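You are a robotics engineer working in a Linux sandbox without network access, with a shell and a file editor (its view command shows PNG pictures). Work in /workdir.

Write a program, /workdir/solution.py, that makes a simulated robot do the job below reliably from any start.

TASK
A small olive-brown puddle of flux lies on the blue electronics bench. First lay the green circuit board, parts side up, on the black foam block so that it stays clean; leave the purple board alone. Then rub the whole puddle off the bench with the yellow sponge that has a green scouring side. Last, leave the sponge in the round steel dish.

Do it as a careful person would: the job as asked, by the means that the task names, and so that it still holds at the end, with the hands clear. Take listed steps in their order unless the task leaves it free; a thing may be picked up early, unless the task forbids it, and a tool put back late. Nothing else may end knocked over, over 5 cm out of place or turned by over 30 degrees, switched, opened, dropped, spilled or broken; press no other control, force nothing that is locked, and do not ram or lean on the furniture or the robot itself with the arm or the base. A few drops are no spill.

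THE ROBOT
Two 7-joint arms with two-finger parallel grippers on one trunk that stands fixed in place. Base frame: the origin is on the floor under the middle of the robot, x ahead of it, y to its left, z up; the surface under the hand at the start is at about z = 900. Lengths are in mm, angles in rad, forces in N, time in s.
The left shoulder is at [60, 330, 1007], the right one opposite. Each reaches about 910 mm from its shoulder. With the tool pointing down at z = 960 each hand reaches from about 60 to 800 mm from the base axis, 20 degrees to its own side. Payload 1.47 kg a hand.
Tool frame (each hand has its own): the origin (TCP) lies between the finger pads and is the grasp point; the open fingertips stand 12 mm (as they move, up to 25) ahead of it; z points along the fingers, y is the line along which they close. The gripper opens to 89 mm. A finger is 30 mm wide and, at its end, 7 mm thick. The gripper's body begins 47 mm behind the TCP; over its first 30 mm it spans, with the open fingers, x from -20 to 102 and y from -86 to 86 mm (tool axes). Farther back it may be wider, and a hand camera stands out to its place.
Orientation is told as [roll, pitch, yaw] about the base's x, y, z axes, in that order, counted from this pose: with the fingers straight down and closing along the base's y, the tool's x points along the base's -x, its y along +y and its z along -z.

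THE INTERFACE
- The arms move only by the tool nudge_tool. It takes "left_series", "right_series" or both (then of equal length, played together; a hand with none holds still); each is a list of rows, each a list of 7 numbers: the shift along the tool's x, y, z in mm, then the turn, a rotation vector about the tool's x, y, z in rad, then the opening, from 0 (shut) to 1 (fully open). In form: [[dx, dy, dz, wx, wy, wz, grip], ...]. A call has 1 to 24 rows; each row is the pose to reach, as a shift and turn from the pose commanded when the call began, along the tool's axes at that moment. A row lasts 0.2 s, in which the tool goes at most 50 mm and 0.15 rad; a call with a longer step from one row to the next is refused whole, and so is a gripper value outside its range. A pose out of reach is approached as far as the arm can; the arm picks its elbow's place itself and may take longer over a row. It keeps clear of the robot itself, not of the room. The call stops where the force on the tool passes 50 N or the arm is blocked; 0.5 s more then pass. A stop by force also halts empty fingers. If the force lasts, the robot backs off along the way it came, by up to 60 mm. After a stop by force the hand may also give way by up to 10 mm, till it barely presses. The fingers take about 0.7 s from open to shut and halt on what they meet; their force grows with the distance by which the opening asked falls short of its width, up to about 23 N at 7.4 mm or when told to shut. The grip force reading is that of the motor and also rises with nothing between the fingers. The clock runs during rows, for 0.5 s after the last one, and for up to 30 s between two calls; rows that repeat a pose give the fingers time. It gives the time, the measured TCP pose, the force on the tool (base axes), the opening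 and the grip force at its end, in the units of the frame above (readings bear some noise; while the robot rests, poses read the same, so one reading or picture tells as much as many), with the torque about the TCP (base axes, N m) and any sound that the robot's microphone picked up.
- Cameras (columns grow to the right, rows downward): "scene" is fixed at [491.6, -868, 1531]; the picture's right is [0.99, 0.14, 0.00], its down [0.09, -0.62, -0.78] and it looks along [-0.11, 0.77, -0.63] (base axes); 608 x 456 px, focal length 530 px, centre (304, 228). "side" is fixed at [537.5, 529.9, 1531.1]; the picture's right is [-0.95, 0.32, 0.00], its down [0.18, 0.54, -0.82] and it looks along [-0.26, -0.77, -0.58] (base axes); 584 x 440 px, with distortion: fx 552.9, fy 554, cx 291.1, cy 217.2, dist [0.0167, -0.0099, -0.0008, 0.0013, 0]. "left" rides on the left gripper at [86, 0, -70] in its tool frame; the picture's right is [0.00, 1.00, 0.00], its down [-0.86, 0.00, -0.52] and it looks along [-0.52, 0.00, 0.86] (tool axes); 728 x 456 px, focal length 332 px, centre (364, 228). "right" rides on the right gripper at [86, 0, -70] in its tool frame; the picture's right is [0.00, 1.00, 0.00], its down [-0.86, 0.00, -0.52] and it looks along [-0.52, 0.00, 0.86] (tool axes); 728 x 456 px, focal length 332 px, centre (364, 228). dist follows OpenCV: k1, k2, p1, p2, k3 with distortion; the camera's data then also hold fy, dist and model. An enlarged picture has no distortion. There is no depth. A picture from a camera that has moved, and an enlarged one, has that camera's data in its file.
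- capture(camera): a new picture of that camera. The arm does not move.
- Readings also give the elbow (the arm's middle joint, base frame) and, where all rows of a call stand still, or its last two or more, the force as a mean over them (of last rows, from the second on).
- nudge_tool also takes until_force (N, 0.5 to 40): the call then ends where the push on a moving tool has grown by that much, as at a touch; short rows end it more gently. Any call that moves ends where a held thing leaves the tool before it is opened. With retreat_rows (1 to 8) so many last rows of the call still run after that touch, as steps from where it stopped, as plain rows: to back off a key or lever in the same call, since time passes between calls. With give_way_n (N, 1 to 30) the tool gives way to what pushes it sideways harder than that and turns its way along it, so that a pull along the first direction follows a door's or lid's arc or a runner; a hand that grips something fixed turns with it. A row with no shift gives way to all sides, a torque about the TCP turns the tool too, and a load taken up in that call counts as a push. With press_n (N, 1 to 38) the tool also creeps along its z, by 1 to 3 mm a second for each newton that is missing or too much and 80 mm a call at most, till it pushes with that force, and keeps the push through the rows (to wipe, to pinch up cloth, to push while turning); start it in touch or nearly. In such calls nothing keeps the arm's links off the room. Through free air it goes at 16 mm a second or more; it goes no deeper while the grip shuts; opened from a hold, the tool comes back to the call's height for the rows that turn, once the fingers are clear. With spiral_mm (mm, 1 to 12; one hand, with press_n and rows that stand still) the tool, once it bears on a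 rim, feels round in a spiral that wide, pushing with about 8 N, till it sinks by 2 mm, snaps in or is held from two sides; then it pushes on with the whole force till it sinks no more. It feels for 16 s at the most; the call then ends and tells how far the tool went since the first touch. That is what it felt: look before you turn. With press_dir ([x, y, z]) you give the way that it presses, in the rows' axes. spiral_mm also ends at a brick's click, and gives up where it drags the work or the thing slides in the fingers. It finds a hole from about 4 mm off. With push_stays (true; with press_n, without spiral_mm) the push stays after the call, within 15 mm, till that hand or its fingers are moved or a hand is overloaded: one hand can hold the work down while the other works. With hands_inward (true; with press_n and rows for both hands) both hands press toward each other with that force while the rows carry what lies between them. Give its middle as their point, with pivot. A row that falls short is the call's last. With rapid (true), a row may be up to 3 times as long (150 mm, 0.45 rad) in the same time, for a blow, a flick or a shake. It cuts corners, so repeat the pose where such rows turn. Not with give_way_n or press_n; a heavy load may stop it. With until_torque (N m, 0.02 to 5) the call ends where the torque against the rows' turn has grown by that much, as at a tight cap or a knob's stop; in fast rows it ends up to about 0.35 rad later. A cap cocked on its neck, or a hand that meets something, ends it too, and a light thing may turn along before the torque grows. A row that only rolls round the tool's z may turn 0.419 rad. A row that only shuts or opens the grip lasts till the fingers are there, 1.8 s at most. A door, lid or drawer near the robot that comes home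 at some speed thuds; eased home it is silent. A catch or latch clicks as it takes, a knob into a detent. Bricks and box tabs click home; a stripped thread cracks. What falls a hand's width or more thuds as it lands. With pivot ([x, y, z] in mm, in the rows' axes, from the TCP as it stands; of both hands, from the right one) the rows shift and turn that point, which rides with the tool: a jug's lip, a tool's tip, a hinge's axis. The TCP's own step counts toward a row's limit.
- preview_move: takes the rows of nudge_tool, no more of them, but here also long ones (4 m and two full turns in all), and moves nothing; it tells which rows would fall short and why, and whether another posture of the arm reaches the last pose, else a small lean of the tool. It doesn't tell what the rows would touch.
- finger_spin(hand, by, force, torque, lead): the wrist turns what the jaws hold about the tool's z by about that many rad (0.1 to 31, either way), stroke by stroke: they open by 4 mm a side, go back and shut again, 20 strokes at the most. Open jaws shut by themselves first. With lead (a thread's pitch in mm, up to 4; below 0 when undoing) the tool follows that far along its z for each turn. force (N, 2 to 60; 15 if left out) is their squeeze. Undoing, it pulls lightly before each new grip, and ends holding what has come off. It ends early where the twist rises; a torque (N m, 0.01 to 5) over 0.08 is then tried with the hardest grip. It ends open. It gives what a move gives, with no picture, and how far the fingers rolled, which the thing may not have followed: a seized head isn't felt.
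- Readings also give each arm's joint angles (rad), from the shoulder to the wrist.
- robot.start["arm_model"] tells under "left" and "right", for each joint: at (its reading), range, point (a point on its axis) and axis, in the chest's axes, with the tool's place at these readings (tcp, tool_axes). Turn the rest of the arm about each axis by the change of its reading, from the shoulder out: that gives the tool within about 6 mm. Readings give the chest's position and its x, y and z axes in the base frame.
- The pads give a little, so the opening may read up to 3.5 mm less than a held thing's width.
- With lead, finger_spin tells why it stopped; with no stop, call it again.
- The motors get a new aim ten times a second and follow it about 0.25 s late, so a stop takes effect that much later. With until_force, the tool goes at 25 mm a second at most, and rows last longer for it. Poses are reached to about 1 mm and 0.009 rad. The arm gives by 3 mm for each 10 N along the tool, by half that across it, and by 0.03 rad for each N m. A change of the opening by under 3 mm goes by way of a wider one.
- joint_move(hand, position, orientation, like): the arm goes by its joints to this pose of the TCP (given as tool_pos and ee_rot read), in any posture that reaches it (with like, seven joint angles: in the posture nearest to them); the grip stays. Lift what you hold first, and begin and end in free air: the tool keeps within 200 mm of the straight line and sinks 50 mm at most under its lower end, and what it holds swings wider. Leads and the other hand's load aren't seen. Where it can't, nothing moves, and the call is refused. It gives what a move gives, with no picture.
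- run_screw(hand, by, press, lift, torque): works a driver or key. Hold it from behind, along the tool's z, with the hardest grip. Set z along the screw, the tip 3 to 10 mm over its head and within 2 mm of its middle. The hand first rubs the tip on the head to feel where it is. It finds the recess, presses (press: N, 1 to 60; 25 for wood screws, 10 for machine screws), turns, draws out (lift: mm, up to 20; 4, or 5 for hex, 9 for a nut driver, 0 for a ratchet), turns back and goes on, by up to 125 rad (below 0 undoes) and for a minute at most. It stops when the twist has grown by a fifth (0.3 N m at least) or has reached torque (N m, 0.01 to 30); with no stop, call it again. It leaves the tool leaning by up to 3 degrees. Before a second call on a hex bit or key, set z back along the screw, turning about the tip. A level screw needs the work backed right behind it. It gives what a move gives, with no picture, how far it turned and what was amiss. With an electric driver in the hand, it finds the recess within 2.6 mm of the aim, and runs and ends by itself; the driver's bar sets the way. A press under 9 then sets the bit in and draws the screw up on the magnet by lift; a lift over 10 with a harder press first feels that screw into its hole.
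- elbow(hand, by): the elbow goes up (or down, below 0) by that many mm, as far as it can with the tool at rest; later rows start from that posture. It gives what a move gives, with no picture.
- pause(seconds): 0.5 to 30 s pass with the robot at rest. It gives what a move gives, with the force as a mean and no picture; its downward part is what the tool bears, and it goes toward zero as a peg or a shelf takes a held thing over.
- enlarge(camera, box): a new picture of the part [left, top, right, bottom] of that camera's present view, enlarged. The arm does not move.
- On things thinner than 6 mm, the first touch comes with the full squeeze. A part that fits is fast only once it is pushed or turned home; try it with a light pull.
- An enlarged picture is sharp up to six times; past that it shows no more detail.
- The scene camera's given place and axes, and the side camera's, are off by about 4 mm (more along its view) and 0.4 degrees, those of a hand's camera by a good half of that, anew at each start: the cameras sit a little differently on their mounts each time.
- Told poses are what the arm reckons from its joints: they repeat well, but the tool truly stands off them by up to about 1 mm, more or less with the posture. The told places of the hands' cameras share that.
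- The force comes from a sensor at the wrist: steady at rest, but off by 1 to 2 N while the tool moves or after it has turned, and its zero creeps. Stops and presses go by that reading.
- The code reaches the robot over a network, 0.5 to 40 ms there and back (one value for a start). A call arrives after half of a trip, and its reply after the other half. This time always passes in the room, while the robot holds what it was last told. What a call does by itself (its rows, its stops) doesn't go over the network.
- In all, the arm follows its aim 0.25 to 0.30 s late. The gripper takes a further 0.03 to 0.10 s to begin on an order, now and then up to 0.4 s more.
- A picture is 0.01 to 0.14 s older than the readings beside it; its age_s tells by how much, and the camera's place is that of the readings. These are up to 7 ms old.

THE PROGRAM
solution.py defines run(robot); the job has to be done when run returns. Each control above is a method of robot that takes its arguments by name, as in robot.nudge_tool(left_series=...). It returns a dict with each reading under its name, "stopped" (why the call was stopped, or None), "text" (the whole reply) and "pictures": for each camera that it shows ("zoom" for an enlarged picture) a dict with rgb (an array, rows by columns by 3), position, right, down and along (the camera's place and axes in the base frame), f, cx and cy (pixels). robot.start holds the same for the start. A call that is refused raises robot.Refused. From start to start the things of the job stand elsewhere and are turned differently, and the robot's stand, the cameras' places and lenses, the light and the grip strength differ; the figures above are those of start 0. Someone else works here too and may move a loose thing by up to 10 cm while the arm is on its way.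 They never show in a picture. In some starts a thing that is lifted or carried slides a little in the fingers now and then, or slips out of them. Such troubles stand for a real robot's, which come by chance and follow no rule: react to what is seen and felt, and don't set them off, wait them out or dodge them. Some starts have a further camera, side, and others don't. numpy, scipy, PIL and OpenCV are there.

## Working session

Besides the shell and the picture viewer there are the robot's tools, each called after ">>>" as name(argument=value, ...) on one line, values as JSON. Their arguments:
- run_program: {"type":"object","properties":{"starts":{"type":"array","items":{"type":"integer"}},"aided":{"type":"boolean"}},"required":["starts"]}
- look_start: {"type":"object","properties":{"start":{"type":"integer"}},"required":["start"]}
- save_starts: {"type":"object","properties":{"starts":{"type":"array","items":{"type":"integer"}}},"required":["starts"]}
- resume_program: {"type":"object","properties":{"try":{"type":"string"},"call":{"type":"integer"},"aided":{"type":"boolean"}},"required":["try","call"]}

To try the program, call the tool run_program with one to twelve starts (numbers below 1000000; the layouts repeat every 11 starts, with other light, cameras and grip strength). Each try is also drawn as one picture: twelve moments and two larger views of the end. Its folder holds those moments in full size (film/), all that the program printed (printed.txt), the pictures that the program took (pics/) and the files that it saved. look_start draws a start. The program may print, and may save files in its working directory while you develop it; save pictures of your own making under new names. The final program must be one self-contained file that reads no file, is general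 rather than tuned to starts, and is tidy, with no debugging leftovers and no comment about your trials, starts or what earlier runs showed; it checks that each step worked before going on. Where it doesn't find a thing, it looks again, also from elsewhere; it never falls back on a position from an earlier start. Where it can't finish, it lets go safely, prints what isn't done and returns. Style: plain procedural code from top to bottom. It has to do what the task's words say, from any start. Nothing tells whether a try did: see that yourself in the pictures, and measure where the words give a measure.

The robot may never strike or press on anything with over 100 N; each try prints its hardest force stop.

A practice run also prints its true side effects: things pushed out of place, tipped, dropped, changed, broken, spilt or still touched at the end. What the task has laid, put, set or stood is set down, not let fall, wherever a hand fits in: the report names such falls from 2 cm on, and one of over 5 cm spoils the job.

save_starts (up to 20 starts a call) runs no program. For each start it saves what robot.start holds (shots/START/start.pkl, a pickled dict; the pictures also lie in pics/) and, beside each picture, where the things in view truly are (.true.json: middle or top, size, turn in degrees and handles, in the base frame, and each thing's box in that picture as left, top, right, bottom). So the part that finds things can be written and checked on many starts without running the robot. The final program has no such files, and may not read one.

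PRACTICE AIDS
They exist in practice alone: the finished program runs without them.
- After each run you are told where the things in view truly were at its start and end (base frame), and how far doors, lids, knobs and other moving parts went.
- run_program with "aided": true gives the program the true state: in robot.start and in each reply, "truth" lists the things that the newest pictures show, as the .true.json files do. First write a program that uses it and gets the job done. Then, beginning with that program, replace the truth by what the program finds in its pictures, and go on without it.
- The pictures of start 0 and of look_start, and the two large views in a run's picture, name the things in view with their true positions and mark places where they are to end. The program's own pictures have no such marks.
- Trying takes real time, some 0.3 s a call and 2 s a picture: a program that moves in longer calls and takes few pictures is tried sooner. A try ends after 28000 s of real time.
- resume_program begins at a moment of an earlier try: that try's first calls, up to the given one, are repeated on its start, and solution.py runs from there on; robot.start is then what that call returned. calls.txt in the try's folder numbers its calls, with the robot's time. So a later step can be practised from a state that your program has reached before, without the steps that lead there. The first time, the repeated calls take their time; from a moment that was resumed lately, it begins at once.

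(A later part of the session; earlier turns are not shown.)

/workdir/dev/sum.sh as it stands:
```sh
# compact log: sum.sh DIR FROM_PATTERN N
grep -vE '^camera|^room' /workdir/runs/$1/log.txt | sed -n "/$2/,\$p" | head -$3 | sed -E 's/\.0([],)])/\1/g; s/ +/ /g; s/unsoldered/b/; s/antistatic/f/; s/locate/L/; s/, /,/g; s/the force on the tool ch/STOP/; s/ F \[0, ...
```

>>> run_program(starts=[30,31,32,33,34,35,36,37,38,39,40,41])

```text
start 30: the program ran to its end; ended at 115 s after 66 calls; force stops 0; side effects: none; picture: runs/016_start30/film.png
truly, at the start (base frame, mm): unsoldered circuit board middle [307.0, -127.0, 909.0], turned 53.0 degrees; antistatic foam block middle [330.0, -20.0, 911.0]; sponge middle [415.0, -563.0, 916.0]; parts dish top [576.0, -248.0, 914.0], turned 162.0 degrees; reflow plate start key middle [415.0, 65.0, 955.0], slid to -0.0 (shut 0.0, open 4.0); reflow plate lid middle [519.0, 150.0, 1020.0], turned to -0.0 degrees (shut 0.0, open 95.0); unsoldered circuit board middle [430.0, -150.0, 909.0], turned 90.0 degrees; blue battery link shrink sleeve middle [322.0, -610.0, 909.0], slid to -0.0 (shut 0.0, open 40.0); crimped battery link middle [320.0, -650.0, 908.0], turned 87.0 degrees; steel parts dish middle [576.0, -248.0, 921.0], turned 162.0 degrees; hot air stand heat dial middle [643.0, -460.0, 975.0], turned to 0.0 degrees (shut 0.0, open 180.0); hot air stand power switch middle [643.0, -380.0, 970.0], turned to 0.0 degrees (shut 0.0, open 90.0); strip fuse middle [745.0, -17.0, 908.0], turned 179.0 degrees; bin of fuses middle [770.0, -50.0, 937.0], turned -90.0 degrees
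truly, at the end (base frame, mm): unsoldered circuit board middle [330.0, -21.0, 931.0], turned 83.0 degrees; antistatic foam block middle [330.0, -20.0, 911.0]; sponge middle [577.0, -250.0, 930.0]; parts dish top [576.0, -248.0, 914.0], turned 162.0 degrees; unsoldered circuit board middle [430.0, -150.0, 909.0], turned 90.0 degrees; steel parts dish middle [576.0, -248.0, 921.0], turned 162.0 degrees; hot air stand power switch middle [643.0, -380.0, 970.0], turned to 0.0 degrees (shut 0.0, open 90.0); calculator middle [460.0, 420.0, 910.0], turned -100.0 degrees; hot air stand heat dial middle [643.0, -460.0, 975.0], turned to 0.0 degrees (shut 0.0, open 180.0); reflow plate start key middle [415.0, 65.0, 955.0], slid to -0.0 (shut 0.0, open 4.0); reflow plate lid middle [519.0, 150.0, 1020.0], turned to -0.0 degrees (shut 0.0, open 95.0)
truly, parts that move: reflow plate start key slides from 0 (shut) to 4 (open) mm: -0 at the start, -0 to -0 on the way, -0 at the end; reflow plate lid turns from 0 (shut) to 95 (open) degrees: -0 at the start, -0 to -0 on the way, -0 at the end; blue battery link shrink sleeve slides from 0 (shut) to 40 (open) mm: -0 at the start, -0 to -0 on the way, -0 at the end; hot air stand heat dial turns from 0 (shut) to 180 (open) degrees: 0 at the start, 0 to 0 on the way, 0 at the end; hot air stand power switch turns from 0 (shut) to 90 (open) degrees: 0 at the start, 0 to 0 on the way, 0 at the end; lug crimper ram slides from 0 (shut) to 57 (open) mm: -0 at the start, -0 to -0 on the way, -0 at the end; drivers drawer slides from 0 (shut) to 396 (open) mm: 0 at the start, 0 to 0 on the way, 0 at the end
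Done: lay the green board on the foam
Done: rub off the puddle
Done: leave the sponge in the dish

start 31: the program ran to its end; ended at 120 s after 69 calls; force stops 0; side effects: none; picture: runs/016_start31/film.png
truly, at the start (base frame, mm): unsoldered circuit board middle [345.0, -151.0, 909.0], turned -107.0 degrees; antistatic foam block middle [330.0, -20.0, 911.0]; sponge middle [289.0, -402.0, 916.0]; parts dish top [597.0, -108.0, 914.0], turned 87.0 degrees; reflow plate start key middle [415.0, 65.0, 955.0], slid to -0.0 (shut 0.0, open 4.0); unsoldered circuit board middle [430.0, -150.0, 909.0], turned 90.0 degrees; reflow plate lid middle [519.0, 150.0, 1020.0], turned to -0.0 degrees (shut 0.0, open 95.0); steel parts dish middle [597.0, -108.0, 921.0], turned 87.0 degrees; hot air stand power switch middle [643.0, -380.0, 970.0], turned to 0.0 degrees (shut 0.0, open 90.0); hot air stand heat dial middle [643.0, -460.0, 975.0], turned to 0.0 degrees (shut 0.0, open 180.0); blue battery link shrink sleeve middle [322.0, -610.0, 909.0], slid to -0.0 (shut 0.0, open 40.0); crimped battery link middle [320.0, -650.0, 908.0], turned 87.0 degrees; strip fuse middle [745.0, -18.0, 908.0], turned 179.0 degrees; bin of fuses middle [770.0, -50.0, 937.0], turned -90.0 degrees; bin of relays middle [770.0, -170.0, 937.0], turned -90.0 degrees
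truly, at the end (base frame, mm): unsoldered circuit board middle [329.0, -23.0, 930.0], turned -97.0 degrees; antistatic foam block middle [330.0, -20.0, 911.0]; sponge middle [595.0, -107.0, 930.0]; parts dish top [597.0, -108.0, 914.0], turned 87.0 degrees; unsoldered circuit board middle [430.0, -150.0, 909.0], turned 90.0 degrees; reflow plate start key middle [415.0, 65.0, 955.0], slid to -0.0 (shut 0.0, open 4.0); reflow plate lid middle [519.0, 150.0, 1020.0], turned to -0.0 degrees (shut 0.0, open 95.0); steel parts dish middle [597.0, -108.0, 921.0], turned 87.0 degrees; calculator middle [460.0, 420.0, 910.0], turned -100.0 degrees; hot air stand power switch middle [643.0, -380.0, 970.0], turned to 0.0 degrees (shut 0.0, open 90.0); strip fuse middle [745.0, -18.0, 908.0], turned 179.0 degrees
truly, parts that move: reflow plate start key slides from 0 (shut) to 4 (open) mm: -0 at the start, -0 to -0 on the way, -0 at the end; reflow plate lid turns from 0 (shut) to 95 (open) degrees: -0 at the start, -0 to -0 on the way, -0 at the end; hot air stand power switch turns from 0 (shut) to 90 (open) degrees: 0 at the start, 0 to 0 on the way, 0 at the end; hot air stand heat dial turns from 0 (shut) to 180 (open) degrees: 0 at the start, 0 to 0 on the way, 0 at the end; blue battery link shrink sleeve slides from 0 (shut) to 40 (open) mm: -0 at the start, -0 to -0 on the way, -0 at the end
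Done: lay the green board on the foam
Done: rub off the puddle
Done: leave the sponge in the dish

start 32: the program ran to its end; ended at 113 s after 66 calls; force stops 0; side effects: none; picture: runs/016_start32/film.png
truly, at the start (base frame, mm): unsoldered circuit board middle [295.0, -64.0, 909.0], turned 175.0 degrees; antistatic foam block middle [330.0, 30.0, 911.0]; sponge middle [444.0, -524.0, 916.0]; parts dish top [576.0, -179.0, 914.0], turned -26.0 degrees; reflow plate start key middle [415.0, 115.0, 955.0], slid to -0.0 (shut 0.0, open 4.0); reflow plate lid middle [519.0, 200.0, 1020.0], turned to -0.0 degrees (shut 0.0, open 95.0); unsoldered circuit board middle [430.0, -100.0, 909.0], turned 90.0 degrees; steel parts dish middle [576.0, -179.0, 921.0], turned -26.0 degrees; strip fuse middle [745.0, 32.0, 908.0], turned 179.0 degrees; bin of fuses middle [770.0, 0.0, 937.0], turned -90.0 degrees; bin of relays middle [770.0, -120.0, 937.0], turned -90.0 degrees; relay middle [789.0, -92.0, 916.0], turned -179.0 degrees; hot air stand power switch middle [643.0, -330.0, 970.0], turned to 0.0 degrees (shut 0.0, open 90.0); strip fuse middle [813.0, 31.0, 908.0], turned 178.0 degrees; blue battery link shrink sleeve middle [322.0, -560.0, 909.0], slid to -0.0 (shut 0.0, open 40.0); relay middle [827.0, -94.0, 916.0], turned 176.0 degrees
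truly, at the end (base frame, mm): unsoldered circuit board middle [337.0, 34.0, 930.0], turned 81.0 degrees; antistatic foam block middle [330.0, 30.0, 911.0]; sponge middle [577.0, -179.0, 930.0]; parts dish top [576.0, -179.0, 914.0], turned -26.0 degrees; unsoldered circuit board middle [430.0, -100.0, 909.0], turned 90.0 degrees; steel parts dish middle [576.0, -179.0, 921.0], turned -26.0 degrees; hot air stand power switch middle [643.0, -330.0, 970.0], turned to 0.0 degrees (shut 0.0, open 90.0); calculator middle [460.0, 470.0, 910.0], turned -100.0 degrees; reflow plate start key middle [415.0, 115.0, 955.0], slid to -0.0 (shut 0.0, open 4.0); reflow plate lid middle [519.0, 200.0, 1020.0], turned to -0.0 degrees (shut 0.0, open 95.0); hot air stand heat dial middle [643.0, -410.0, 975.0], turned to 0.0 degrees (shut 0.0, open 180.0)
truly, parts that move: reflow plate start key slides from 0 (shut) to 4 (open) mm: -0 at the start, -0 to -0 on the way, -0 at the end; reflow plate lid turns from 0 (shut) to 95 (open) degrees: -0 at the start, -0 to -0 on the way, -0 at the end; hot air stand power switch turns from 0 (shut) to 90 (open) degrees: 0 at the start, 0 to 0 on the way, 0 at the end; blue battery link shrink sleeve slides from 0 (shut) to 40 (open) mm: -0 at the start, -0 to -0 on the way, -0 at the end; hot air stand heat dial turns from 0 (shut) to 180 (open) degrees: 0 at the start, 0 to 0 on the way, 0 at the end; lug crimper ram slides from 0 (shut) to 57 (open) mm: -0 at the start, -0 to -0 on the way, -0 at the end; drivers drawer slides from 0 (shut) to 396 (open) mm: 0 at the start, 0 to 0 on the way, 0 at the end
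Done: lay the green board on the foam
Done: rub off the puddle
Done: leave the sponge in the dish

start 33: the program ran to its end; ended at 112 s after 65 calls; force stops 0; side effects: none; picture: runs/016_start33/film.png
truly, at the start (base frame, mm): unsoldered circuit board middle [342.0, -114.0, 909.0], turned -96.0 degrees; antistatic foam block middle [380.0, 80.0, 911.0]; sponge middle [484.0, -448.0, 916.0]; parts dish top [599.0, -29.0, 914.0], turned -93.0 degrees; reflow plate start key middle [465.0, 165.0, 955.0], slid to -0.0 (shut 0.0, open 4.0); unsoldered circuit board middle [480.0, -50.0, 909.0], turned 90.0 degrees; reflow plate lid middle [569.0, 250.0, 1020.0], turned to -0.0 degrees (shut 0.0, open 95.0); steel parts dish middle [599.0, -29.0, 921.0], turned -93.0 degrees; blue battery link shrink sleeve middle [372.0, -510.0, 909.0], slid to -0.0 (shut 0.0, open 40.0); crimped battery link middle [370.0, -550.0, 908.0], turned 87.0 degrees; strip fuse middle [795.0, 82.0, 908.0], turned 179.0 degrees
truly, at the end (base frame, mm): unsoldered circuit board middle [380.0, 79.0, 931.0], turned -99.0 degrees; antistatic foam block middle [380.0, 80.0, 911.0]; sponge middle [595.0, -27.0, 930.0]; parts dish top [599.0, -29.0, 914.0], turned -93.0 degrees; unsoldered circuit board middle [480.0, -50.0, 909.0], turned 90.0 degrees; reflow plate start key middle [465.0, 165.0, 955.0], slid to -0.0 (shut 0.0, open 4.0); steel parts dish middle [599.0, -29.0, 921.0], turned -93.0 degrees; reflow plate lid middle [569.0, 250.0, 1020.0], turned to -0.0 degrees (shut 0.0, open 95.0); calculator middle [510.0, 520.0, 910.0], turned -100.0 degrees; hot air stand power switch middle [693.0, -280.0, 970.0], turned to 0.0 degrees (shut 0.0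, open 90.0)
truly, parts that move: reflow plate start key slides from 0 (shut) to 4 (open) mm: -0 at the start, -0 to -0 on the way, -0 at the end; reflow plate lid turns from 0 (shut) to 95 (open) degrees: -0 at the start, -0 to -0 on the way, -0 at the end; blue battery link shrink sleeve slides from 0 (shut) to 40 (open) mm: -0 at the start, -0 to -0 on the way, -0 at the end; hot air stand power switch turns from 0 (shut) to 90 (open) degrees: 0 at the start, 0 to 0 on the way, 0 at the end; hot air stand heat dial turns from 0 (shut) to 180 (open) degrees: 0 at the start, 0 to 0 on the way, 0 at the end; drivers drawer slides from 0 (shut) to 396 (open) mm: 0 at the start, 0 to 0 on the way, 0 at the end
Done: lay the green board on the foam
Done: rub off the puddle
Done: leave the sponge in the dish

start 34: the program ran to its end; ended at 116 s after 65 calls; force stops 0; side effects: none; picture: runs/016_start34/film.png
truly, at the start (base frame, mm): unsoldered circuit board middle [312.0, -107.0, 909.0], turned -147.0 degrees; antistatic foam block middle [330.0, 30.0, 911.0]; sponge middle [445.0, -486.0, 916.0]; parts dish top [571.0, -14.0, 914.0], turned -70.0 degrees; reflow plate start key middle [415.0, 115.0, 955.0], slid to -0.0 (shut 0.0, open 4.0); reflow plate lid middle [519.0, 200.0, 1020.0], turned to -0.0 degrees (shut 0.0, open 95.0); unsoldered circuit board middle [430.0, -100.0, 909.0], turned 90.0 degrees; steel parts dish middle [571.0, -14.0, 921.0], turned -70.0 degrees; blue battery link shrink sleeve middle [322.0, -560.0, 909.0], slid to -0.0 (shut 0.0, open 40.0); hot air stand heat dial middle [643.0, -410.0, 975.0], turned to 0.0 degrees (shut 0.0, open 180.0); hot air stand power switch middle [643.0, -330.0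, 970.0], turned to 0.0 degrees (shut 0.0, open 90.0); crimped battery link middle [320.0, -600.0, 908.0], turned 87.0 degrees; strip fuse middle [745.0, 32.0, 908.0], turned 179.0 degrees; bin of fuses middle [770.0, 0.0, 937.0], turned -90.0 degrees
truly, at the end (base frame, mm): unsoldered circuit board middle [333.0, 31.0, 930.0], turned 82.0 degrees; antistatic foam block middle [330.0, 30.0, 911.0]; sponge middle [576.0, -16.0, 930.0]; parts dish top [571.0, -14.0, 914.0], turned -70.0 degrees; reflow plate start key middle [415.0, 115.0, 955.0], slid to -0.0 (shut 0.0, open 4.0); unsoldered circuit board middle [430.0, -100.0, 909.0], turned 90.0 degrees; reflow plate lid middle [519.0, 200.0, 1020.0], turned to -0.0 degrees (shut 0.0, open 95.0); steel parts dish middle [571.0, -14.0, 921.0], turned -70.0 degrees; calculator middle [460.0, 470.0, 910.0], turned -100.0 degrees; strip fuse middle [745.0, 32.0, 908.0], turned 179.0 degrees; hot air stand power switch middle [643.0, -330.0, 970.0], turned to 0.0 degrees (shut 0.0, open 90.0)
truly, parts that move: reflow plate start key slides from 0 (shut) to 4 (open) mm: -0 at the start, -0 to -0 on the way, -0 at the end; reflow plate lid turns from 0 (shut) to 95 (open) degrees: -0 at the start, -0 to -0 on the way, -0 at the end; blue battery link shrink sleeve slides from 0 (shut) to 40 (open) mm: -0 at the start, -0 to -0 on the way, -0 at the end; hot air stand heat dial turns from 0 (shut) to 180 (open) degrees: 0 at the start, 0 to 0 on the way, 0 at the end; hot air stand power switch turns from 0 (shut) to 90 (open) degrees: 0 at the start, 0 to 0 on the way, 0 at the end; drivers drawer slides from 0 (shut) to 396 (open) mm: 0 at the start, 0 to 0 on the way, 0 at the end; lug crimper ram slides from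 0 (shut) to 57 (open) mm: -0 at the start, -0 to -0 on the way, -0 at the end
Done: lay the green board on the foam
Done: rub off the puddle
Done: leave the sponge in the dish

start 35: the program ran to its end; ended at 132 s after 77 calls; force stops 0; side effects: none; picture: runs/016_start35/film.png
truly, at the start (base frame, mm): unsoldered circuit board middle [393.0, -133.0, 909.0], turned -128.0 degrees; antistatic foam block middle [430.0, 30.0, 911.0]; sponge middle [405.0, -413.0, 916.0]; parts dish top [659.0, -59.0, 914.0], turned -80.0 degrees; reflow plate start key middle [515.0, 115.0, 955.0], slid to -0.0 (shut 0.0, open 4.0); unsoldered circuit board middle [530.0, -100.0, 909.0], turned 90.0 degrees; reflow plate lid middle [619.0, 200.0, 1020.0], turned to -0.0 degrees (shut 0.0, open 95.0); steel parts dish middle [659.0, -59.0, 921.0], turned -80.0 degrees; blue battery link shrink sleeve middle [422.0, -560.0, 909.0], slid to -0.0 (shut 0.0, open 40.0); crimped battery link middle [420.0, -600.0, 908.0], turned 87.0 degrees
truly, at the end (base frame, mm): unsoldered circuit board middle [430.0, 28.0, 931.0], turned -99.0 degrees; antistatic foam block middle [430.0, 30.0, 911.0]; sponge middle [657.0, -58.0, 930.0]; parts dish top [659.0, -59.0, 914.0], turned -80.0 degrees; unsoldered circuit board middle [530.0, -100.0, 909.0], turned 90.0 degrees; reflow plate start key middle [515.0, 115.0, 955.0], slid to -0.0 (shut 0.0, open 4.0); steel parts dish middle [659.0, -59.0, 921.0], turned -80.0 degrees; reflow plate lid middle [619.0, 200.0, 1020.0], turned to -0.0 degrees (shut 0.0, open 95.0); calculator middle [560.0, 470.0, 910.0], turned -100.0 degrees
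truly, parts that move: reflow plate start key slides from 0 (shut) to 4 (open) mm: -0 at the start, -0 to -0 on the way, -0 at the end; reflow plate lid turns from 0 (shut) to 95 (open) degrees: -0 at the start, -0 to -0 on the way, -0 at the end; blue battery link shrink sleeve slides from 0 (shut) to 40 (open) mm: -0 at the start, -0 to -0 on the way, -0 at the end; hot air stand power switch turns from 0 (shut) to 90 (open) degrees: 0 at the start, 0 to 0 on the way, 0 at the end; hot air stand heat dial turns from 0 (shut) to 180 (open) degrees: 0 at the start, 0 to 0 on the way, 0 at the end
The board hasn't been laid on the foam yet; taking it again.
Done: lay the green board on the foam
Done: rub off the puddle
Done: leave the sponge in the dish

start 36: the program ran to its end; ended at 118 s after 66 calls; force stops 0; side effects: none; picture: runs/016_start36/film.png
truly, at the start (base frame, mm): unsoldered circuit board middle [335.0, -119.0, 909.0], turned 77.0 degrees; antistatic foam block middle [380.0, 30.0, 911.0]; sponge middle [462.0, -392.0, 916.0]; parts dish top [614.0, -160.0, 914.0], turned -83.0 degrees; reflow plate start key middle [465.0, 115.0, 955.0], slid to -0.0 (shut 0.0, open 4.0); unsoldered circuit board middle [480.0, -100.0, 909.0], turned 90.0 degrees; reflow plate lid middle [569.0, 200.0, 1020.0], turned to -0.0 degrees (shut 0.0, open 95.0); steel parts dish middle [614.0, -160.0, 921.0], turned -83.0 degrees; blue battery link shrink sleeve middle [372.0, -560.0, 909.0], slid to -0.0 (shut 0.0, open 40.0); crimped battery link middle [370.0, -600.0, 908.0], turned 87.0 degrees; hot air stand heat dial middle [693.0, -410.0, 975.0], turned to 0.0 degrees (shut 0.0, open 180.0); hot air stand power switch middle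 [693.0, -330.0, 970.0], turned to 0.0 degrees (shut 0.0, open 90.0)
truly, at the end (base frame, mm): unsoldered circuit board middle [378.0, 29.0, 931.0], turned 82.0 degrees; antistatic foam block middle [380.0, 30.0, 911.0]; sponge middle [615.0, -161.0, 930.0]; parts dish top [614.0, -160.0, 914.0], turned -83.0 degrees; unsoldered circuit board middle [480.0, -100.0, 909.0], turned 90.0 degrees; steel parts dish middle [614.0, -160.0, 921.0], turned -83.0 degrees; reflow plate start key middle [465.0, 115.0, 955.0], slid to -0.0 (shut 0.0, open 4.0); calculator middle [510.0, 470.0, 910.0], turned -100.0 degrees; hot air stand power switch middle [693.0, -330.0, 970.0], turned to 0.0 degrees (shut 0.0, open 90.0); reflow plate lid middle [569.0, 200.0, 1020.0], turned to -0.0 degrees (shut 0.0, open 95.0); hot air stand heat dial middle [693.0, -410.0, 975.0], turned to 0.0 degrees (shut 0.0, open 180.0)
truly, parts that move: reflow plate start key slides from 0 (shut) to 4 (open) mm: -0 at the start, -0 to -0 on the way, -0 at the end; reflow plate lid turns from 0 (shut) to 95 (open) degrees: -0 at the start, -0 to -0 on the way, -0 at the end; blue battery link shrink sleeve slides from 0 (shut) to 40 (open) mm: -0 at the start, -0 to -0 on the way, -0 at the end; hot air stand heat dial turns from 0 (shut) to 180 (open) degrees: 0 at the start, 0 to 0 on the way, 0 at the end; hot air stand power switch turns from 0 (shut) to 90 (open) degrees: 0 at the start, 0 to 0 on the way, 0 at the end
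Done: lay the green board on the foam
Done: rub off the puddle
Done: leave the sponge in the dish

start 37: the program ran to its end; ended at 120 s after 69 calls; force stops 0; side effects: none; picture: runs/016_start37/film.png
truly, at the start (base frame, mm): unsoldered circuit board middle [322.0, -83.0, 909.0], turned 57.0 degrees; antistatic foam block middle [330.0, 30.0, 911.0]; sponge middle [442.0, -567.0, 916.0]; parts dish top [573.0, -123.0, 914.0], turned 96.0 degrees; reflow plate start key middle [415.0, 115.0, 955.0], slid to -0.0 (shut 0.0, open 4.0); unsoldered circuit board middle [430.0, -100.0, 909.0], turned 90.0 degrees; reflow plate lid middle [519.0, 200.0, 1020.0], turned to -0.0 degrees (shut 0.0, open 95.0); blue battery link shrink sleeve middle [322.0, -560.0, 909.0], slid to -0.0 (shut 0.0, open 40.0); steel parts dish middle [573.0, -123.0, 921.0], turned 96.0 degrees; crimped battery link middle [320.0, -600.0, 908.0], turned 87.0 degrees; hot air stand heat dial middle [643.0, -410.0, 975.0], turned to 0.0 degrees (shut 0.0, open 180.0); hot air stand power switch middle [643.0, -330.0, 970.0], turned to 0.0 degrees (shut 0.0, open 90.0)
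truly, at the end (base frame, mm): unsoldered circuit board middle [330.0, 30.0, 931.0], turned 82.0 degrees; antistatic foam block middle [330.0, 30.0, 911.0]; sponge middle [570.0, -122.0, 930.0]; parts dish top [573.0, -123.0, 914.0], turned 96.0 degrees; unsoldered circuit board middle [430.0, -100.0, 909.0], turned 90.0 degrees; steel parts dish middle [573.0, -123.0, 921.0], turned 96.0 degrees; reflow plate start key middle [415.0, 115.0, 955.0], slid to -0.0 (shut 0.0, open 4.0); calculator middle [460.0, 470.0, 910.0], turned -100.0 degrees; hot air stand power switch middle [643.0, -330.0, 970.0], turned to 0.0 degrees (shut 0.0, open 90.0); reflow plate lid middle [519.0, 200.0, 1020.0], turned to -0.0 degrees (shut 0.0, open 95.0); label printer print key middle [510.0, 680.0, 1035.0], slid to -0.0 (shut 0.0, open 4.0); hot air stand heat dial middle [643.0, -410.0, 975.0], turned to 0.0 degrees (shut 0.0, open 180.0)
truly, parts that move: reflow plate start key slides from 0 (shut) to 4 (open) mm: -0 at the start, -0 to -0 on the way, -0 at the end; reflow plate lid turns from 0 (shut) to 95 (open) degrees: -0 at the start, -0 to -0 on the way, -0 at the end; blue battery link shrink sleeve slides from 0 (shut) to 40 (open) mm: -0 at the start, -0 to -0 on the way, -0 at the end; hot air stand heat dial turns from 0 (shut) to 180 (open) degrees: 0 at the start, 0 to 0 on the way, 0 at the end; hot air stand power switch turns from 0 (shut) to 90 (open) degrees: 0 at the start, 0 to 0 on the way, 0 at the end; label printer print key slides from 0 (shut) to 4 (open) mm: -0 at the start, -0 to -0 on the way, -0 at the end; lug crimper ram slides from 0 (shut) to 57 (open) mm: -0 at the start, -0 to -0 on the way, -0 at the end; drivers drawer slides from 0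 (shut) to 396 (open) mm: 0 at the start, 0 to 0 on the way, 0 at the end
Done: lay the green board on the foam
Done: rub off the puddle
Done: leave the sponge in the dish

start 38: the program ran to its end; ended at 106 s after 60 calls; force stops 0; side effects: none; picture: runs/016_start38/film.png
truly, at the start (base frame, mm): unsoldered circuit board middle [294.0, -73.0, 909.0], turned 145.0 degrees; antistatic foam block middle [330.0, 30.0, 911.0]; sponge middle [281.0, -422.0, 916.0]; parts dish top [573.0, -73.0, 914.0], turned 99.0 degrees; unsoldered circuit board middle [430.0, -100.0, 909.0], turned 90.0 degrees; reflow plate start key middle [415.0, 115.0, 955.0], slid to -0.0 (shut 0.0, open 4.0); steel parts dish middle [573.0, -73.0, 921.0], turned 99.0 degrees; reflow plate lid middle [519.0, 200.0, 1020.0], turned to -0.0 degrees (shut 0.0, open 95.0); blue battery link shrink sleeve middle [322.0, -560.0, 909.0], slid to -0.0 (shut 0.0, open 40.0); hot air stand power switch middle [643.0, -330.0, 970.0], turned to 0.0 degrees (shut 0.0, open 90.0); hot air stand heat dial middle [643.0, -410.0, 975.0], turned to 0.0 degrees (shut 0.0, open 180.0); crimped battery link middle [320.0, -600.0, 908.0], turned 87.0 degrees; strip fuse middle [745.0, 33.0, 908.0], turned 179.0 degrees; bin of fuses middle [770.0, 0.0, 937.0], turned -90.0 degrees; bin of relays middle [770.0, -120.0, 937.0], turned -90.0 degrees; relay middle [789.0, -91.0, 916.0], turned -179.0 degrees
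truly, at the end (base frame, mm): unsoldered circuit board middle [330.0, 30.0, 931.0], turned 81.0 degrees; antistatic foam block middle [330.0, 30.0, 911.0]; sponge middle [570.0, -78.0, 930.0]; parts dish top [573.0, -73.0, 914.0], turned 99.0 degrees; unsoldered circuit board middle [430.0, -100.0, 909.0], turned 90.0 degrees; reflow plate start key middle [415.0, 115.0, 955.0], slid to -0.0 (shut 0.0, open 4.0); steel parts dish middle [573.0, -73.0, 921.0], turned 99.0 degrees; reflow plate lid middle [519.0, 200.0, 1020.0], turned to -0.0 degrees (shut 0.0, open 95.0); calculator middle [460.0, 470.0, 910.0], turned -100.0 degrees; label printer print key middle [510.0, 680.0, 1035.0], slid to -0.0 (shut 0.0, open 4.0); hot air stand power switch middle [643.0, -330.0, 970.0], turned to 0.0 degrees (shut 0.0, open 90.0)
truly, parts that move: reflow plate start key slides from 0 (shut) to 4 (open) mm: -0 at the start, -0 to -0 on the way, -0 at the end; reflow plate lid turns from 0 (shut) to 95 (open) degrees: -0 at the start, -0 to -0 on the way, -0 at the end; blue battery link shrink sleeve slides from 0 (shut) to 40 (open) mm: -0 at the start, -0 to -0 on the way, -0 at the end; hot air stand power switch turns from 0 (shut) to 90 (open) degrees: 0 at the start, 0 to 0 on the way, 0 at the end; hot air stand heat dial turns from 0 (shut) to 180 (open) degrees: 0 at the start, 0 to 0 on the way, 0 at the end; label printer print key slides from 0 (shut) to 4 (open) mm: -0 at the start, -0 to -0 on the way, -0 at the end
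Done: lay the green board on the foam
Done: rub off the puddle
Done: leave the sponge in the dish

start 39: the program ran to its end; ended at 156 s after 98 calls; force stops 0; side effects: none; picture: runs/016_start39/film.png
truly, at the start (base frame, mm): unsoldered circuit board middle [339.0, -263.0, 909.0], turned -89.0 degrees; antistatic foam block middle [380.0, -20.0, 911.0]; sponge middle [364.0, -443.0, 916.0]; parts dish top [624.0, -217.0, 914.0], turned -113.0 degrees; reflow plate start key middle [465.0, 65.0, 955.0], slid to -0.0 (shut 0.0, open 4.0); unsoldered circuit board middle [480.0, -150.0, 909.0], turned 90.0 degrees; reflow plate lid middle [569.0, 150.0, 1020.0], turned to -0.0 degrees (shut 0.0, open 95.0); blue battery link shrink sleeve middle [372.0, -610.0, 909.0], slid to -0.0 (shut 0.0, open 40.0); crimped battery link middle [370.0, -650.0, 908.0], turned 87.0 degrees; steel parts dish middle [624.0, -217.0, 921.0], turned -113.0 degrees; hot air stand heat dial middle [693.0, -460.0, 975.0], turned to 0.0 degrees (shut 0.0, open 180.0); hot air stand power switch middle [693.0, -380.0, 970.0], turned to 0.0 degrees (shut 0.0, open 90.0)
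truly, at the end (base frame, mm): unsoldered circuit board middle [382.0, -19.0, 931.0], turned -98.0 degrees; antistatic foam block middle [380.0, -20.0, 911.0]; sponge middle [621.0, -220.0, 930.0]; parts dish top [624.0, -217.0, 914.0], turned -113.0 degrees; unsoldered circuit board middle [480.0, -150.0, 909.0], turned 90.0 degrees; steel parts dish middle [624.0, -217.0, 921.0], turned -113.0 degrees; reflow plate start key middle [465.0, 65.0, 955.0], slid to -0.0 (shut 0.0, open 4.0); calculator middle [510.0, 420.0, 910.0], turned -100.0 degrees; hot air stand power switch middle [693.0, -380.0, 970.0], turned to 0.0 degrees (shut 0.0, open 90.0); hot air stand heat dial middle [693.0, -460.0, 975.0], turned to 0.0 degrees (shut 0.0, open 180.0); reflow plate lid middle [569.0, 150.0, 1020.0], turned to -0.0 degrees (shut 0.0, open 95.0)
truly, parts that move: reflow plate start key slides from 0 (shut) to 4 (open) mm: -0 at the start, -0 to -0 on the way, -0 at the end; reflow plate lid turns from 0 (shut) to 95 (open) degrees: -0 at the start, -0 to -0 on the way, -0 at the end; blue battery link shrink sleeve slides from 0 (shut) to 40 (open) mm: -0 at the start, -0 to -0 on the way, -0 at the end; hot air stand heat dial turns from 0 (shut) to 180 (open) degrees: 0 at the start, 0 to 0 on the way, 0 at the end; hot air stand power switch turns from 0 (shut) to 90 (open) degrees: 0 at the start, 0 to 0 on the way, 0 at the end
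The board hasn't been laid on the foam yet; taking it again.
The board hasn't been laid on the foam yet; taking it again.
Done: lay the green board on the foam
Done: rub off the puddle
Done: leave the sponge in the dish

start 40: the program ran to its end; ended at 120 s after 69 calls; force stops 0; side effects: none; picture: runs/016_start40/film.png
truly, at the start (base frame, mm): unsoldered circuit board middle [350.0, -112.0, 909.0], turned -152.0 degrees; antistatic foam block middle [380.0, 30.0, 911.0]; sponge middle [502.0, -415.0, 916.0]; parts dish top [620.0, -100.0, 914.0], turned 90.0 degrees; reflow plate start key middle [465.0, 115.0, 955.0], slid to -0.0 (shut 0.0, open 4.0); reflow plate lid middle [569.0, 200.0, 1020.0], turned to -0.0 degrees (shut 0.0, open 95.0); unsoldered circuit board middle [480.0, -100.0, 909.0], turned 90.0 degrees; steel parts dish middle [620.0, -100.0, 921.0], turned 90.0 degrees; blue battery link shrink sleeve middle [372.0, -560.0, 909.0], slid to -0.0 (shut 0.0, open 40.0); crimped battery link middle [370.0, -600.0, 908.0], turned 87.0 degrees; hot air stand power switch middle [693.0, -330.0, 970.0], turned to 0.0 degrees (shut 0.0, open 90.0); hot air stand heat dial middle [693.0, -410.0, 975.0], turned to 0.0 degrees (shut 0.0, open 180.0); strip fuse middle [795.0, 33.0, 908.0], turned 179.0 degrees
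truly, at the end (base frame, mm): unsoldered circuit board middle [380.0, 29.0, 931.0], turned 81.0 degrees; antistatic foam block middle [380.0, 30.0, 911.0]; sponge middle [619.0, -97.0, 930.0]; parts dish top [620.0, -100.0, 914.0], turned 90.0 degrees; unsoldered circuit board middle [480.0, -100.0, 909.0], turned 90.0 degrees; reflow plate start key middle [465.0, 115.0, 955.0], slid to -0.0 (shut 0.0, open 4.0); steel parts dish middle [620.0, -100.0, 921.0], turned 90.0 degrees; reflow plate lid middle [569.0, 200.0, 1020.0], turned to -0.0 degrees (shut 0.0, open 95.0); calculator middle [510.0, 470.0, 910.0], turned -100.0 degrees; hot air stand power switch middle [693.0, -330.0, 970.0], turned to 0.0 degrees (shut 0.0, open 90.0)
truly, parts that move: reflow plate start key slides from 0 (shut) to 4 (open) mm: -0 at the start, -0 to -0 on the way, -0 at the end; reflow plate lid turns from 0 (shut) to 95 (open) degrees: -0 at the start, -0 to -0 on the way, -0 at the end; blue battery link shrink sleeve slides from 0 (shut) to 40 (open) mm: -0 at the start, -0 to -0 on the way, -0 at the end; hot air stand power switch turns from 0 (shut) to 90 (open) degrees: 0 at the start, 0 to 0 on the way, 0 at the end; hot air stand heat dial turns from 0 (shut) to 180 (open) degrees: 0 at the start, 0 to 0 on the way, 0 at the end; drivers drawer slides from 0 (shut) to 396 (open) mm: 0 at the start, 0 to 0 on the way, 0 at the end
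Done: lay the green board on the foam
Done: rub off the puddle
Done: leave the sponge in the dish

start 41: the program ran to its end; ended at 116 s after 68 calls; force stops 0; side effects: none; picture: runs/016_start41/film.png
truly, at the start (base frame, mm): unsoldered circuit board middle [307.0, -127.0, 909.0], turned 53.0 degrees; antistatic foam block middle [330.0, -20.0, 911.0]; sponge middle [415.0, -563.0, 916.0]; parts dish top [576.0, -248.0, 914.0], turned 162.0 degrees; reflow plate start key middle [415.0, 65.0, 955.0], slid to -0.0 (shut 0.0, open 4.0); blue battery link shrink sleeve middle [322.0, -610.0, 909.0], slid to -0.0 (shut 0.0, open 40.0); unsoldered circuit board middle [430.0, -150.0, 909.0], turned 90.0 degrees; reflow plate lid middle [519.0, 150.0, 1020.0], turned to -0.0 degrees (shut 0.0, open 95.0); crimped battery link middle [320.0, -650.0, 908.0], turned 87.0 degrees; hot air stand power switch middle [643.0, -380.0, 970.0], turned to 0.0 degrees (shut 0.0, open 90.0); hot air stand heat dial middle [643.0, -460.0, 975.0], turned to 0.0 degrees (shut 0.0, open 180.0); steel parts dish middle [576.0, -248.0, 921.0], turned 162.0 degrees
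truly, at the end (base frame, mm): unsoldered circuit board middle [332.0, -19.0, 931.0], turned 82.0 degrees; antistatic foam block middle [330.0, -20.0, 911.0]; sponge middle [574.0, -249.0, 930.0]; parts dish top [576.0, -248.0, 914.0], turned 162.0 degrees; unsoldered circuit board middle [430.0, -150.0, 909.0], turned 90.0 degrees; steel parts dish middle [576.0, -248.0, 921.0], turned 162.0 degrees; hot air stand power switch middle [643.0, -380.0, 970.0], turned to 0.0 degrees (shut 0.0, open 90.0); calculator middle [460.0, 420.0, 910.0], turned -100.0 degrees; hot air stand heat dial middle [643.0, -460.0, 975.0], turned to 0.0 degrees (shut 0.0, open 180.0); reflow plate start key middle [415.0, 65.0, 955.0], slid to -0.0 (shut 0.0, open 4.0); reflow plate lid middle [519.0, 150.0, 1020.0], turned to -0.0 degrees (shut 0.0, open 95.0)
truly, parts that move: reflow plate start key slides from 0 (shut) to 4 (open) mm: -0 at the start, -0 to -0 on the way, -0 at the end; blue battery link shrink sleeve slides from 0 (shut) to 40 (open) mm: -0 at the start, -0 to -0 on the way, -0 at the end; reflow plate lid turns from 0 (shut) to 95 (open) degrees: -0 at the start, -0 to -0 on the way, -0 at the end; hot air stand power switch turns from 0 (shut) to 90 (open) degrees: 0 at the start, 0 to 0 on the way, 0 at the end; hot air stand heat dial turns from 0 (shut) to 180 (open) degrees: 0 at the start, 0 to 0 on the way, 0 at the end; lug crimper ram slides from 0 (shut) to 57 (open) mm: -0 at the start, -0 to -0 on the way, -0 at the end; drivers drawer slides from 0 (shut) to 396 (open) mm: 0 at the start, 0 to 0 on the way, 0 at the end
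Done: lay the green board on the foam
Done: rub off the puddle
Done: leave the sponge in the dish
```

```bash
cd /workdir && bash dev/sum.sh 016_start35 'picture 2' 42; echo ======; bash dev/sum.sh 016_start39 'picture 2' 70; for d in 30 31 32 33 34 35 36 37 38 39 40 41; do echo -n "== $d "; grep -E "fell short|foam showing" runs/016_start$d/log.txt | tr '\n' ' '; grep room runs/016_start$d/log.txt | grep -v '0.0, 0.0, 0.0, 0.0, 0.0'| tr '\n' ' '; grep warmth runs/016_start$d/log.txt | awk '{printf "%s ", $5}'; grep camera runs/016_start$d/log.txt | tail -1; done
```

```text
picture 2;  L board [392,-133,2,0.89,0,0] [(0.98,1.01)]; #8 [392,-133] 956.2 -2.25 w 72.8 0 q -0.3 ; #9 [393,-134] 924.4 -2.25 w 72.8 0 q -0.3 4 
picture 3;  L board [392,-133,2,-2.24,0,0] [(0.99,1.01),(0.99,1)]; #11 [393,-134] 917.7 -2.25 F [0,0,1] w 73.2 0 q -0.3 3 STOP; #12 [392,-134] 919.4 -2.25 w 72.8 0 q -0.3 ; #13 [392,-133] 921.2 -2.25 F [-1,1,3] w 60.0 25 q -0.3 ; #14 [393,-133] 957.0 -2.25 w 60.0 24 q -0.3 ; #15 [429,26] 957.5 -1.72 F [0,0,-1] w 49.9 0 q -0.7 the held thing left the ; #16 [429,26] 957.4 -1.72 w 72.8 0 q -0.7 ; #17 [429,25] 987.3 -1.72 w 72.8 0 q -0.7 ; #18 [429,25] 1059.8 -1.72 w 72.8 0 q -0.7 ; #19 [429,26] 1060.0 -1.72 w 88.8 0 q -0.7 
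picture 4;  L board [426,18,19,-1.93,0,0] [(0.98,1.02),(0.98,1.01)];  L foam None [(0.94,0.21)]; #21 [427,18] 974.6 -1.92 w 88.8 0 q -0.5 
picture 5;  L board [427,19,20,-1.91,0,0] [(0.96,1.01),(0.96,1)]; #23 [414,-17] 983.2 -1.9 w 46.0 0 q -0.5 ; #24 [415,-16] 949.6 -1.91 w 46.0 0 q -0.5 4 ; #25 [415,-16] 949.6 -1.91 w 28.1 28 q -0.5 ; #26 [415,-16] 975.5 -1.91 F [0,0,-1] w 28.1 28 q -0.5 ; #27 [425,-9] 976.2 -1.71 w 28.1 28 q -0.7 
picture 6;  L board [429,28,50,4.59,-0.05,-0.2] [(0.95,0.89),(0.94,0.9)];  L foam None [(0.83,0.05)]; #29 [425,-9] 955.8 -1.71 w 28.1 29 q -0.7 3.5 ; #30 [425,-8] 949.3 -1.71 F [0,0,2] w 28.1 28 q -0.7 3 STOP; #31 [425,-8] 949.5 -1.71 w 46.0 0 q -0.7 ; #32 [424,-9] 979.4 -1.71 w 46.0 0 q -0.7 ; #33 [425,-9] 1059.7 -1.71 w 46.0 0 q -0.7 ; #34 [430,29] 1059.7 -1.71 w 88.3 0 q -0.7 
picture 7;  L board [430,28,18,1.45,0,0] [(0.92,0.99)]; foam showing 0; #36 [378,-242] 1181.1 0.0 w 88.3 0 q -2.7 
picture 8;  L board [437,45,2,1.41,0,0] [(0.91,1.03),(0,1.03)];  L foam None [(0,1.04),(0,0.76)]
======

picture 2;  L board [395,-271,2,1.62,0,0] [(0.85,0.99),(0.74,0.98)]; #12 [339,-261] 1040.1 -1.55 w 88.8 0 q -1.3 ; #13 [395,-272] 1039.8 -1.53 w 88.8 0 q -1.4 ; #14 [394,-271] 975.0 -1.52 w 88.8 0 q -1.4 
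picture 3;  L board [394,-272,2,-1.54,0,0] [(0.85,1.01),(0.72,1.01)]; #16 [393,-255] 955.8 -1.53 w 72.9 0 q -1.4 ; #17 [394,-256] 924.9 -1.54 w 72.9 0 q -1.4 4 
picture 4;  L board [394,-272,2,-1.55,0,0] [(0.86,1.01)]; #19 [394,-256] 917.4 -1.54 F [0,0,1] w 72.9 0 q -1.4 3 STOP; #20 [395,-256] 918.4 -1.54 w 72.9 0 q -1.4 ; #21 [395,-256] 921.0 -1.54 F [-2,0,5] w 60.0 25 q -1.4 ; #22 [394,-256] 957.4 -1.54 F [-1,0,0] w 50.1 0 q -1.4 ; #23 [394,-256] 957.4 -1.54 F [-1,0,0] w 72.9 0 q -1.4 ; #24 [394,-256] 987.0 -1.54 w 72.9 0 q -1.4 ; #25 [394,-257] 1060.4 -1.54 w 72.9 0 q -1.4 ; #26 [394,-272] 1059.6 -1.54 w 88.8 0 q -1.4 
picture 5;  L board [396,-269,2,-1.59,0,0] [(0.86,1.01)];  L foam None [(0,0)]; #28 [396,-269] 974.5 -1.59 w 88.8 0 q -1.3 
picture 6;  L board [396,-269,2,-1.61,0,0] [(0.86,1.01),(0.85,1.01)]; #30 [396,-260] 956.4 -1.61 w 72.9 0 q -1.3 ; #31 [396,-261] 923.9 -1.61 w 72.9 0 q -1.3 4 
picture 7;  L board [397,-268,2,-1.58,0,0] [(0.85,1.01),(0.84,1.01)]; #33 [396,-261] 917.5 -1.61 F [0,0,1] w 72.9 0 q -1.3 3 STOP; #34 [396,-261] 918.5 -1.6 w 72.9 0 q -1.3 ; #35 [396,-261] 921.0 -1.6 F [-1,0,4] w 60.0 25 q -1.3 ; #36 [396,-260] 956.8 -1.6 F [0,0,-1] w 60.0 25 q -1.3 ; #37 [383,-59] 957.3 -1.67 F [-1,1,0] w 50.1 0 q -0.8 the held thing left the ; #38 [383,-62] 957.2 -1.67 w 72.9 0 q -0.8 ; #39 [384,-62] 987.4 -1.67 F [0,0,-1] w 72.9 0 q -0.8 ; #40 [384,-62] 1059.7 -1.67 w 72.9 0 q -0.8 ; #41 [382,-67] 1060.2 -1.67 w 88.8 0 q -0.8 
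picture 8;  L board [388,-148,2,-1.65,0,0] [(0.97,1.01),(0.96,1.02)];  L foam [380,-20,22,1.44,0,0] [(0.96,1.02),(0.96,1.01)]; #43 [388,-148] 1040.1 -1.66 w 88.8 0 q -1.0 ; #44 [389,-147] 974.3 -1.65 w 88.8 0 q -1.0 
picture 9;  L board [388,-147,2,-1.66,0,0] [(0.98,1.01)]; #46 [388,-146] 956.7 -1.67 w 72.9 0 q -1.0 ; #47 [388,-148] 924.1 -1.66 w 72.9 0 q -1.0 4 
picture 10;  L board [388,-147,2,-1.66,0,0] [(0.98,1.01)]; #49 [389,-147] 917.4 -1.66 F [0,0,1] w 72.9 0 q -1.0 3 STOP; #50 [388,-147] 918.8 -1.66 w 72.9 0 q -1.0 ; #51 [388,-147] 920.9 -1.66 F [-1,0,4] w 60.0 25 q -1.0 ; #52 [388,-147] 957.4 -1.66 w 60.0 24 q -1.0 ; #53 [381,-19] 956.8 -1.7 w 60.0 25 q -0.7 
picture 11;  L board [381,-19,37,-1.71,0,0] [(0.98,0.98)];  L foam [380,-19,22,1.45,0,0] [(0.98,0.17)]; #55 [381,-20] 949.8 -1.7 w 60.0 24 q -0.7 3.5 ; #56 [381,-19] 940.9 -1.7 F [0,0,2] w 60.0 25 q -0.7 3 STOP; #57 [381,-19] 940.4 -1.7 F [-1,0,0] w 72.9 0 q -0.7 ; #58 [381,-19] 971.2 -1.7 w 72.9 0 q -0.7 ; #59 [381,-19] 1059.0 -1.7 w 72.9 0 q -0.7 ; #60 [381,-19] 1060.2 -1.7 w 88.8 0 q -0.7 
picture 12;  L board [382,-18,20,1.46,0,0] [(0.94,0.99)]; foam showing 0; #62 [328,-289] 1180.8 -0.2 w 88.8 0 q -2.6 
picture 13;  L board [391,0,2,1.43,0,0] [(0.93,1.03),(0.92,1.02)];  L foam None [(0.34,1.04),(0,1.06)]
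== 30 foam showing 0 0.058] 0.067] 0.074] camera [-1.7  0.2 -0.7] [0.01]
== 31 foam showing 0 0.066] 0.052] 0.048] camera [1.2 1.2 3.5] [0.1]
== 32 foam showing 7 0.053] 0.051] 0.036] camera [ 2.8 -1.4  3.1] [0.05]
== 33 foam showing 0 0.063] 0.061] 0.044] camera [-1.7  1.   1.5] [0.01]
== 34 foam showing 0 0.07 0.079] 0.081] camera [1.2 1.4 4.1] [0.03]
== 35 foam showing 0 room [0.0, 0.0, 0.0, 5.0, 0.0] 0.072] 0.067] 0.044] camera [-0.1  0.5  4.9] [0.04]
== 36 foam showing 0 0.064] 0.072] 0.063] camera [ 1.6 -0.8  3.5] [0.01]
== 37 foam showing 0 0.071] 0.058] 0.049] camera [-1.3  0.6  3.4] [0.01]
== 38 foam showing 0 0.074] 0.072] 0.083] camera [-1.5  0.8 -1.2] [0.]
== 39 foam showing 0 room [157.0, 73.0, 245.0, 10.0, 333.0] room [115.0, 30.0, 202.0, 0.0, 287.0] 0.064] 0.068] 0.074] camera [-0.8 -1.5  0.9] [0.03]
== 40 foam showing 0 0.066] 0.067] 0.036] camera [-2.4 -0.3  5.6] [0.08]
== 41 foam showing 0 0.075] 0.075] 0.073] camera [0.8 1.1 1.4] [0.03]
```

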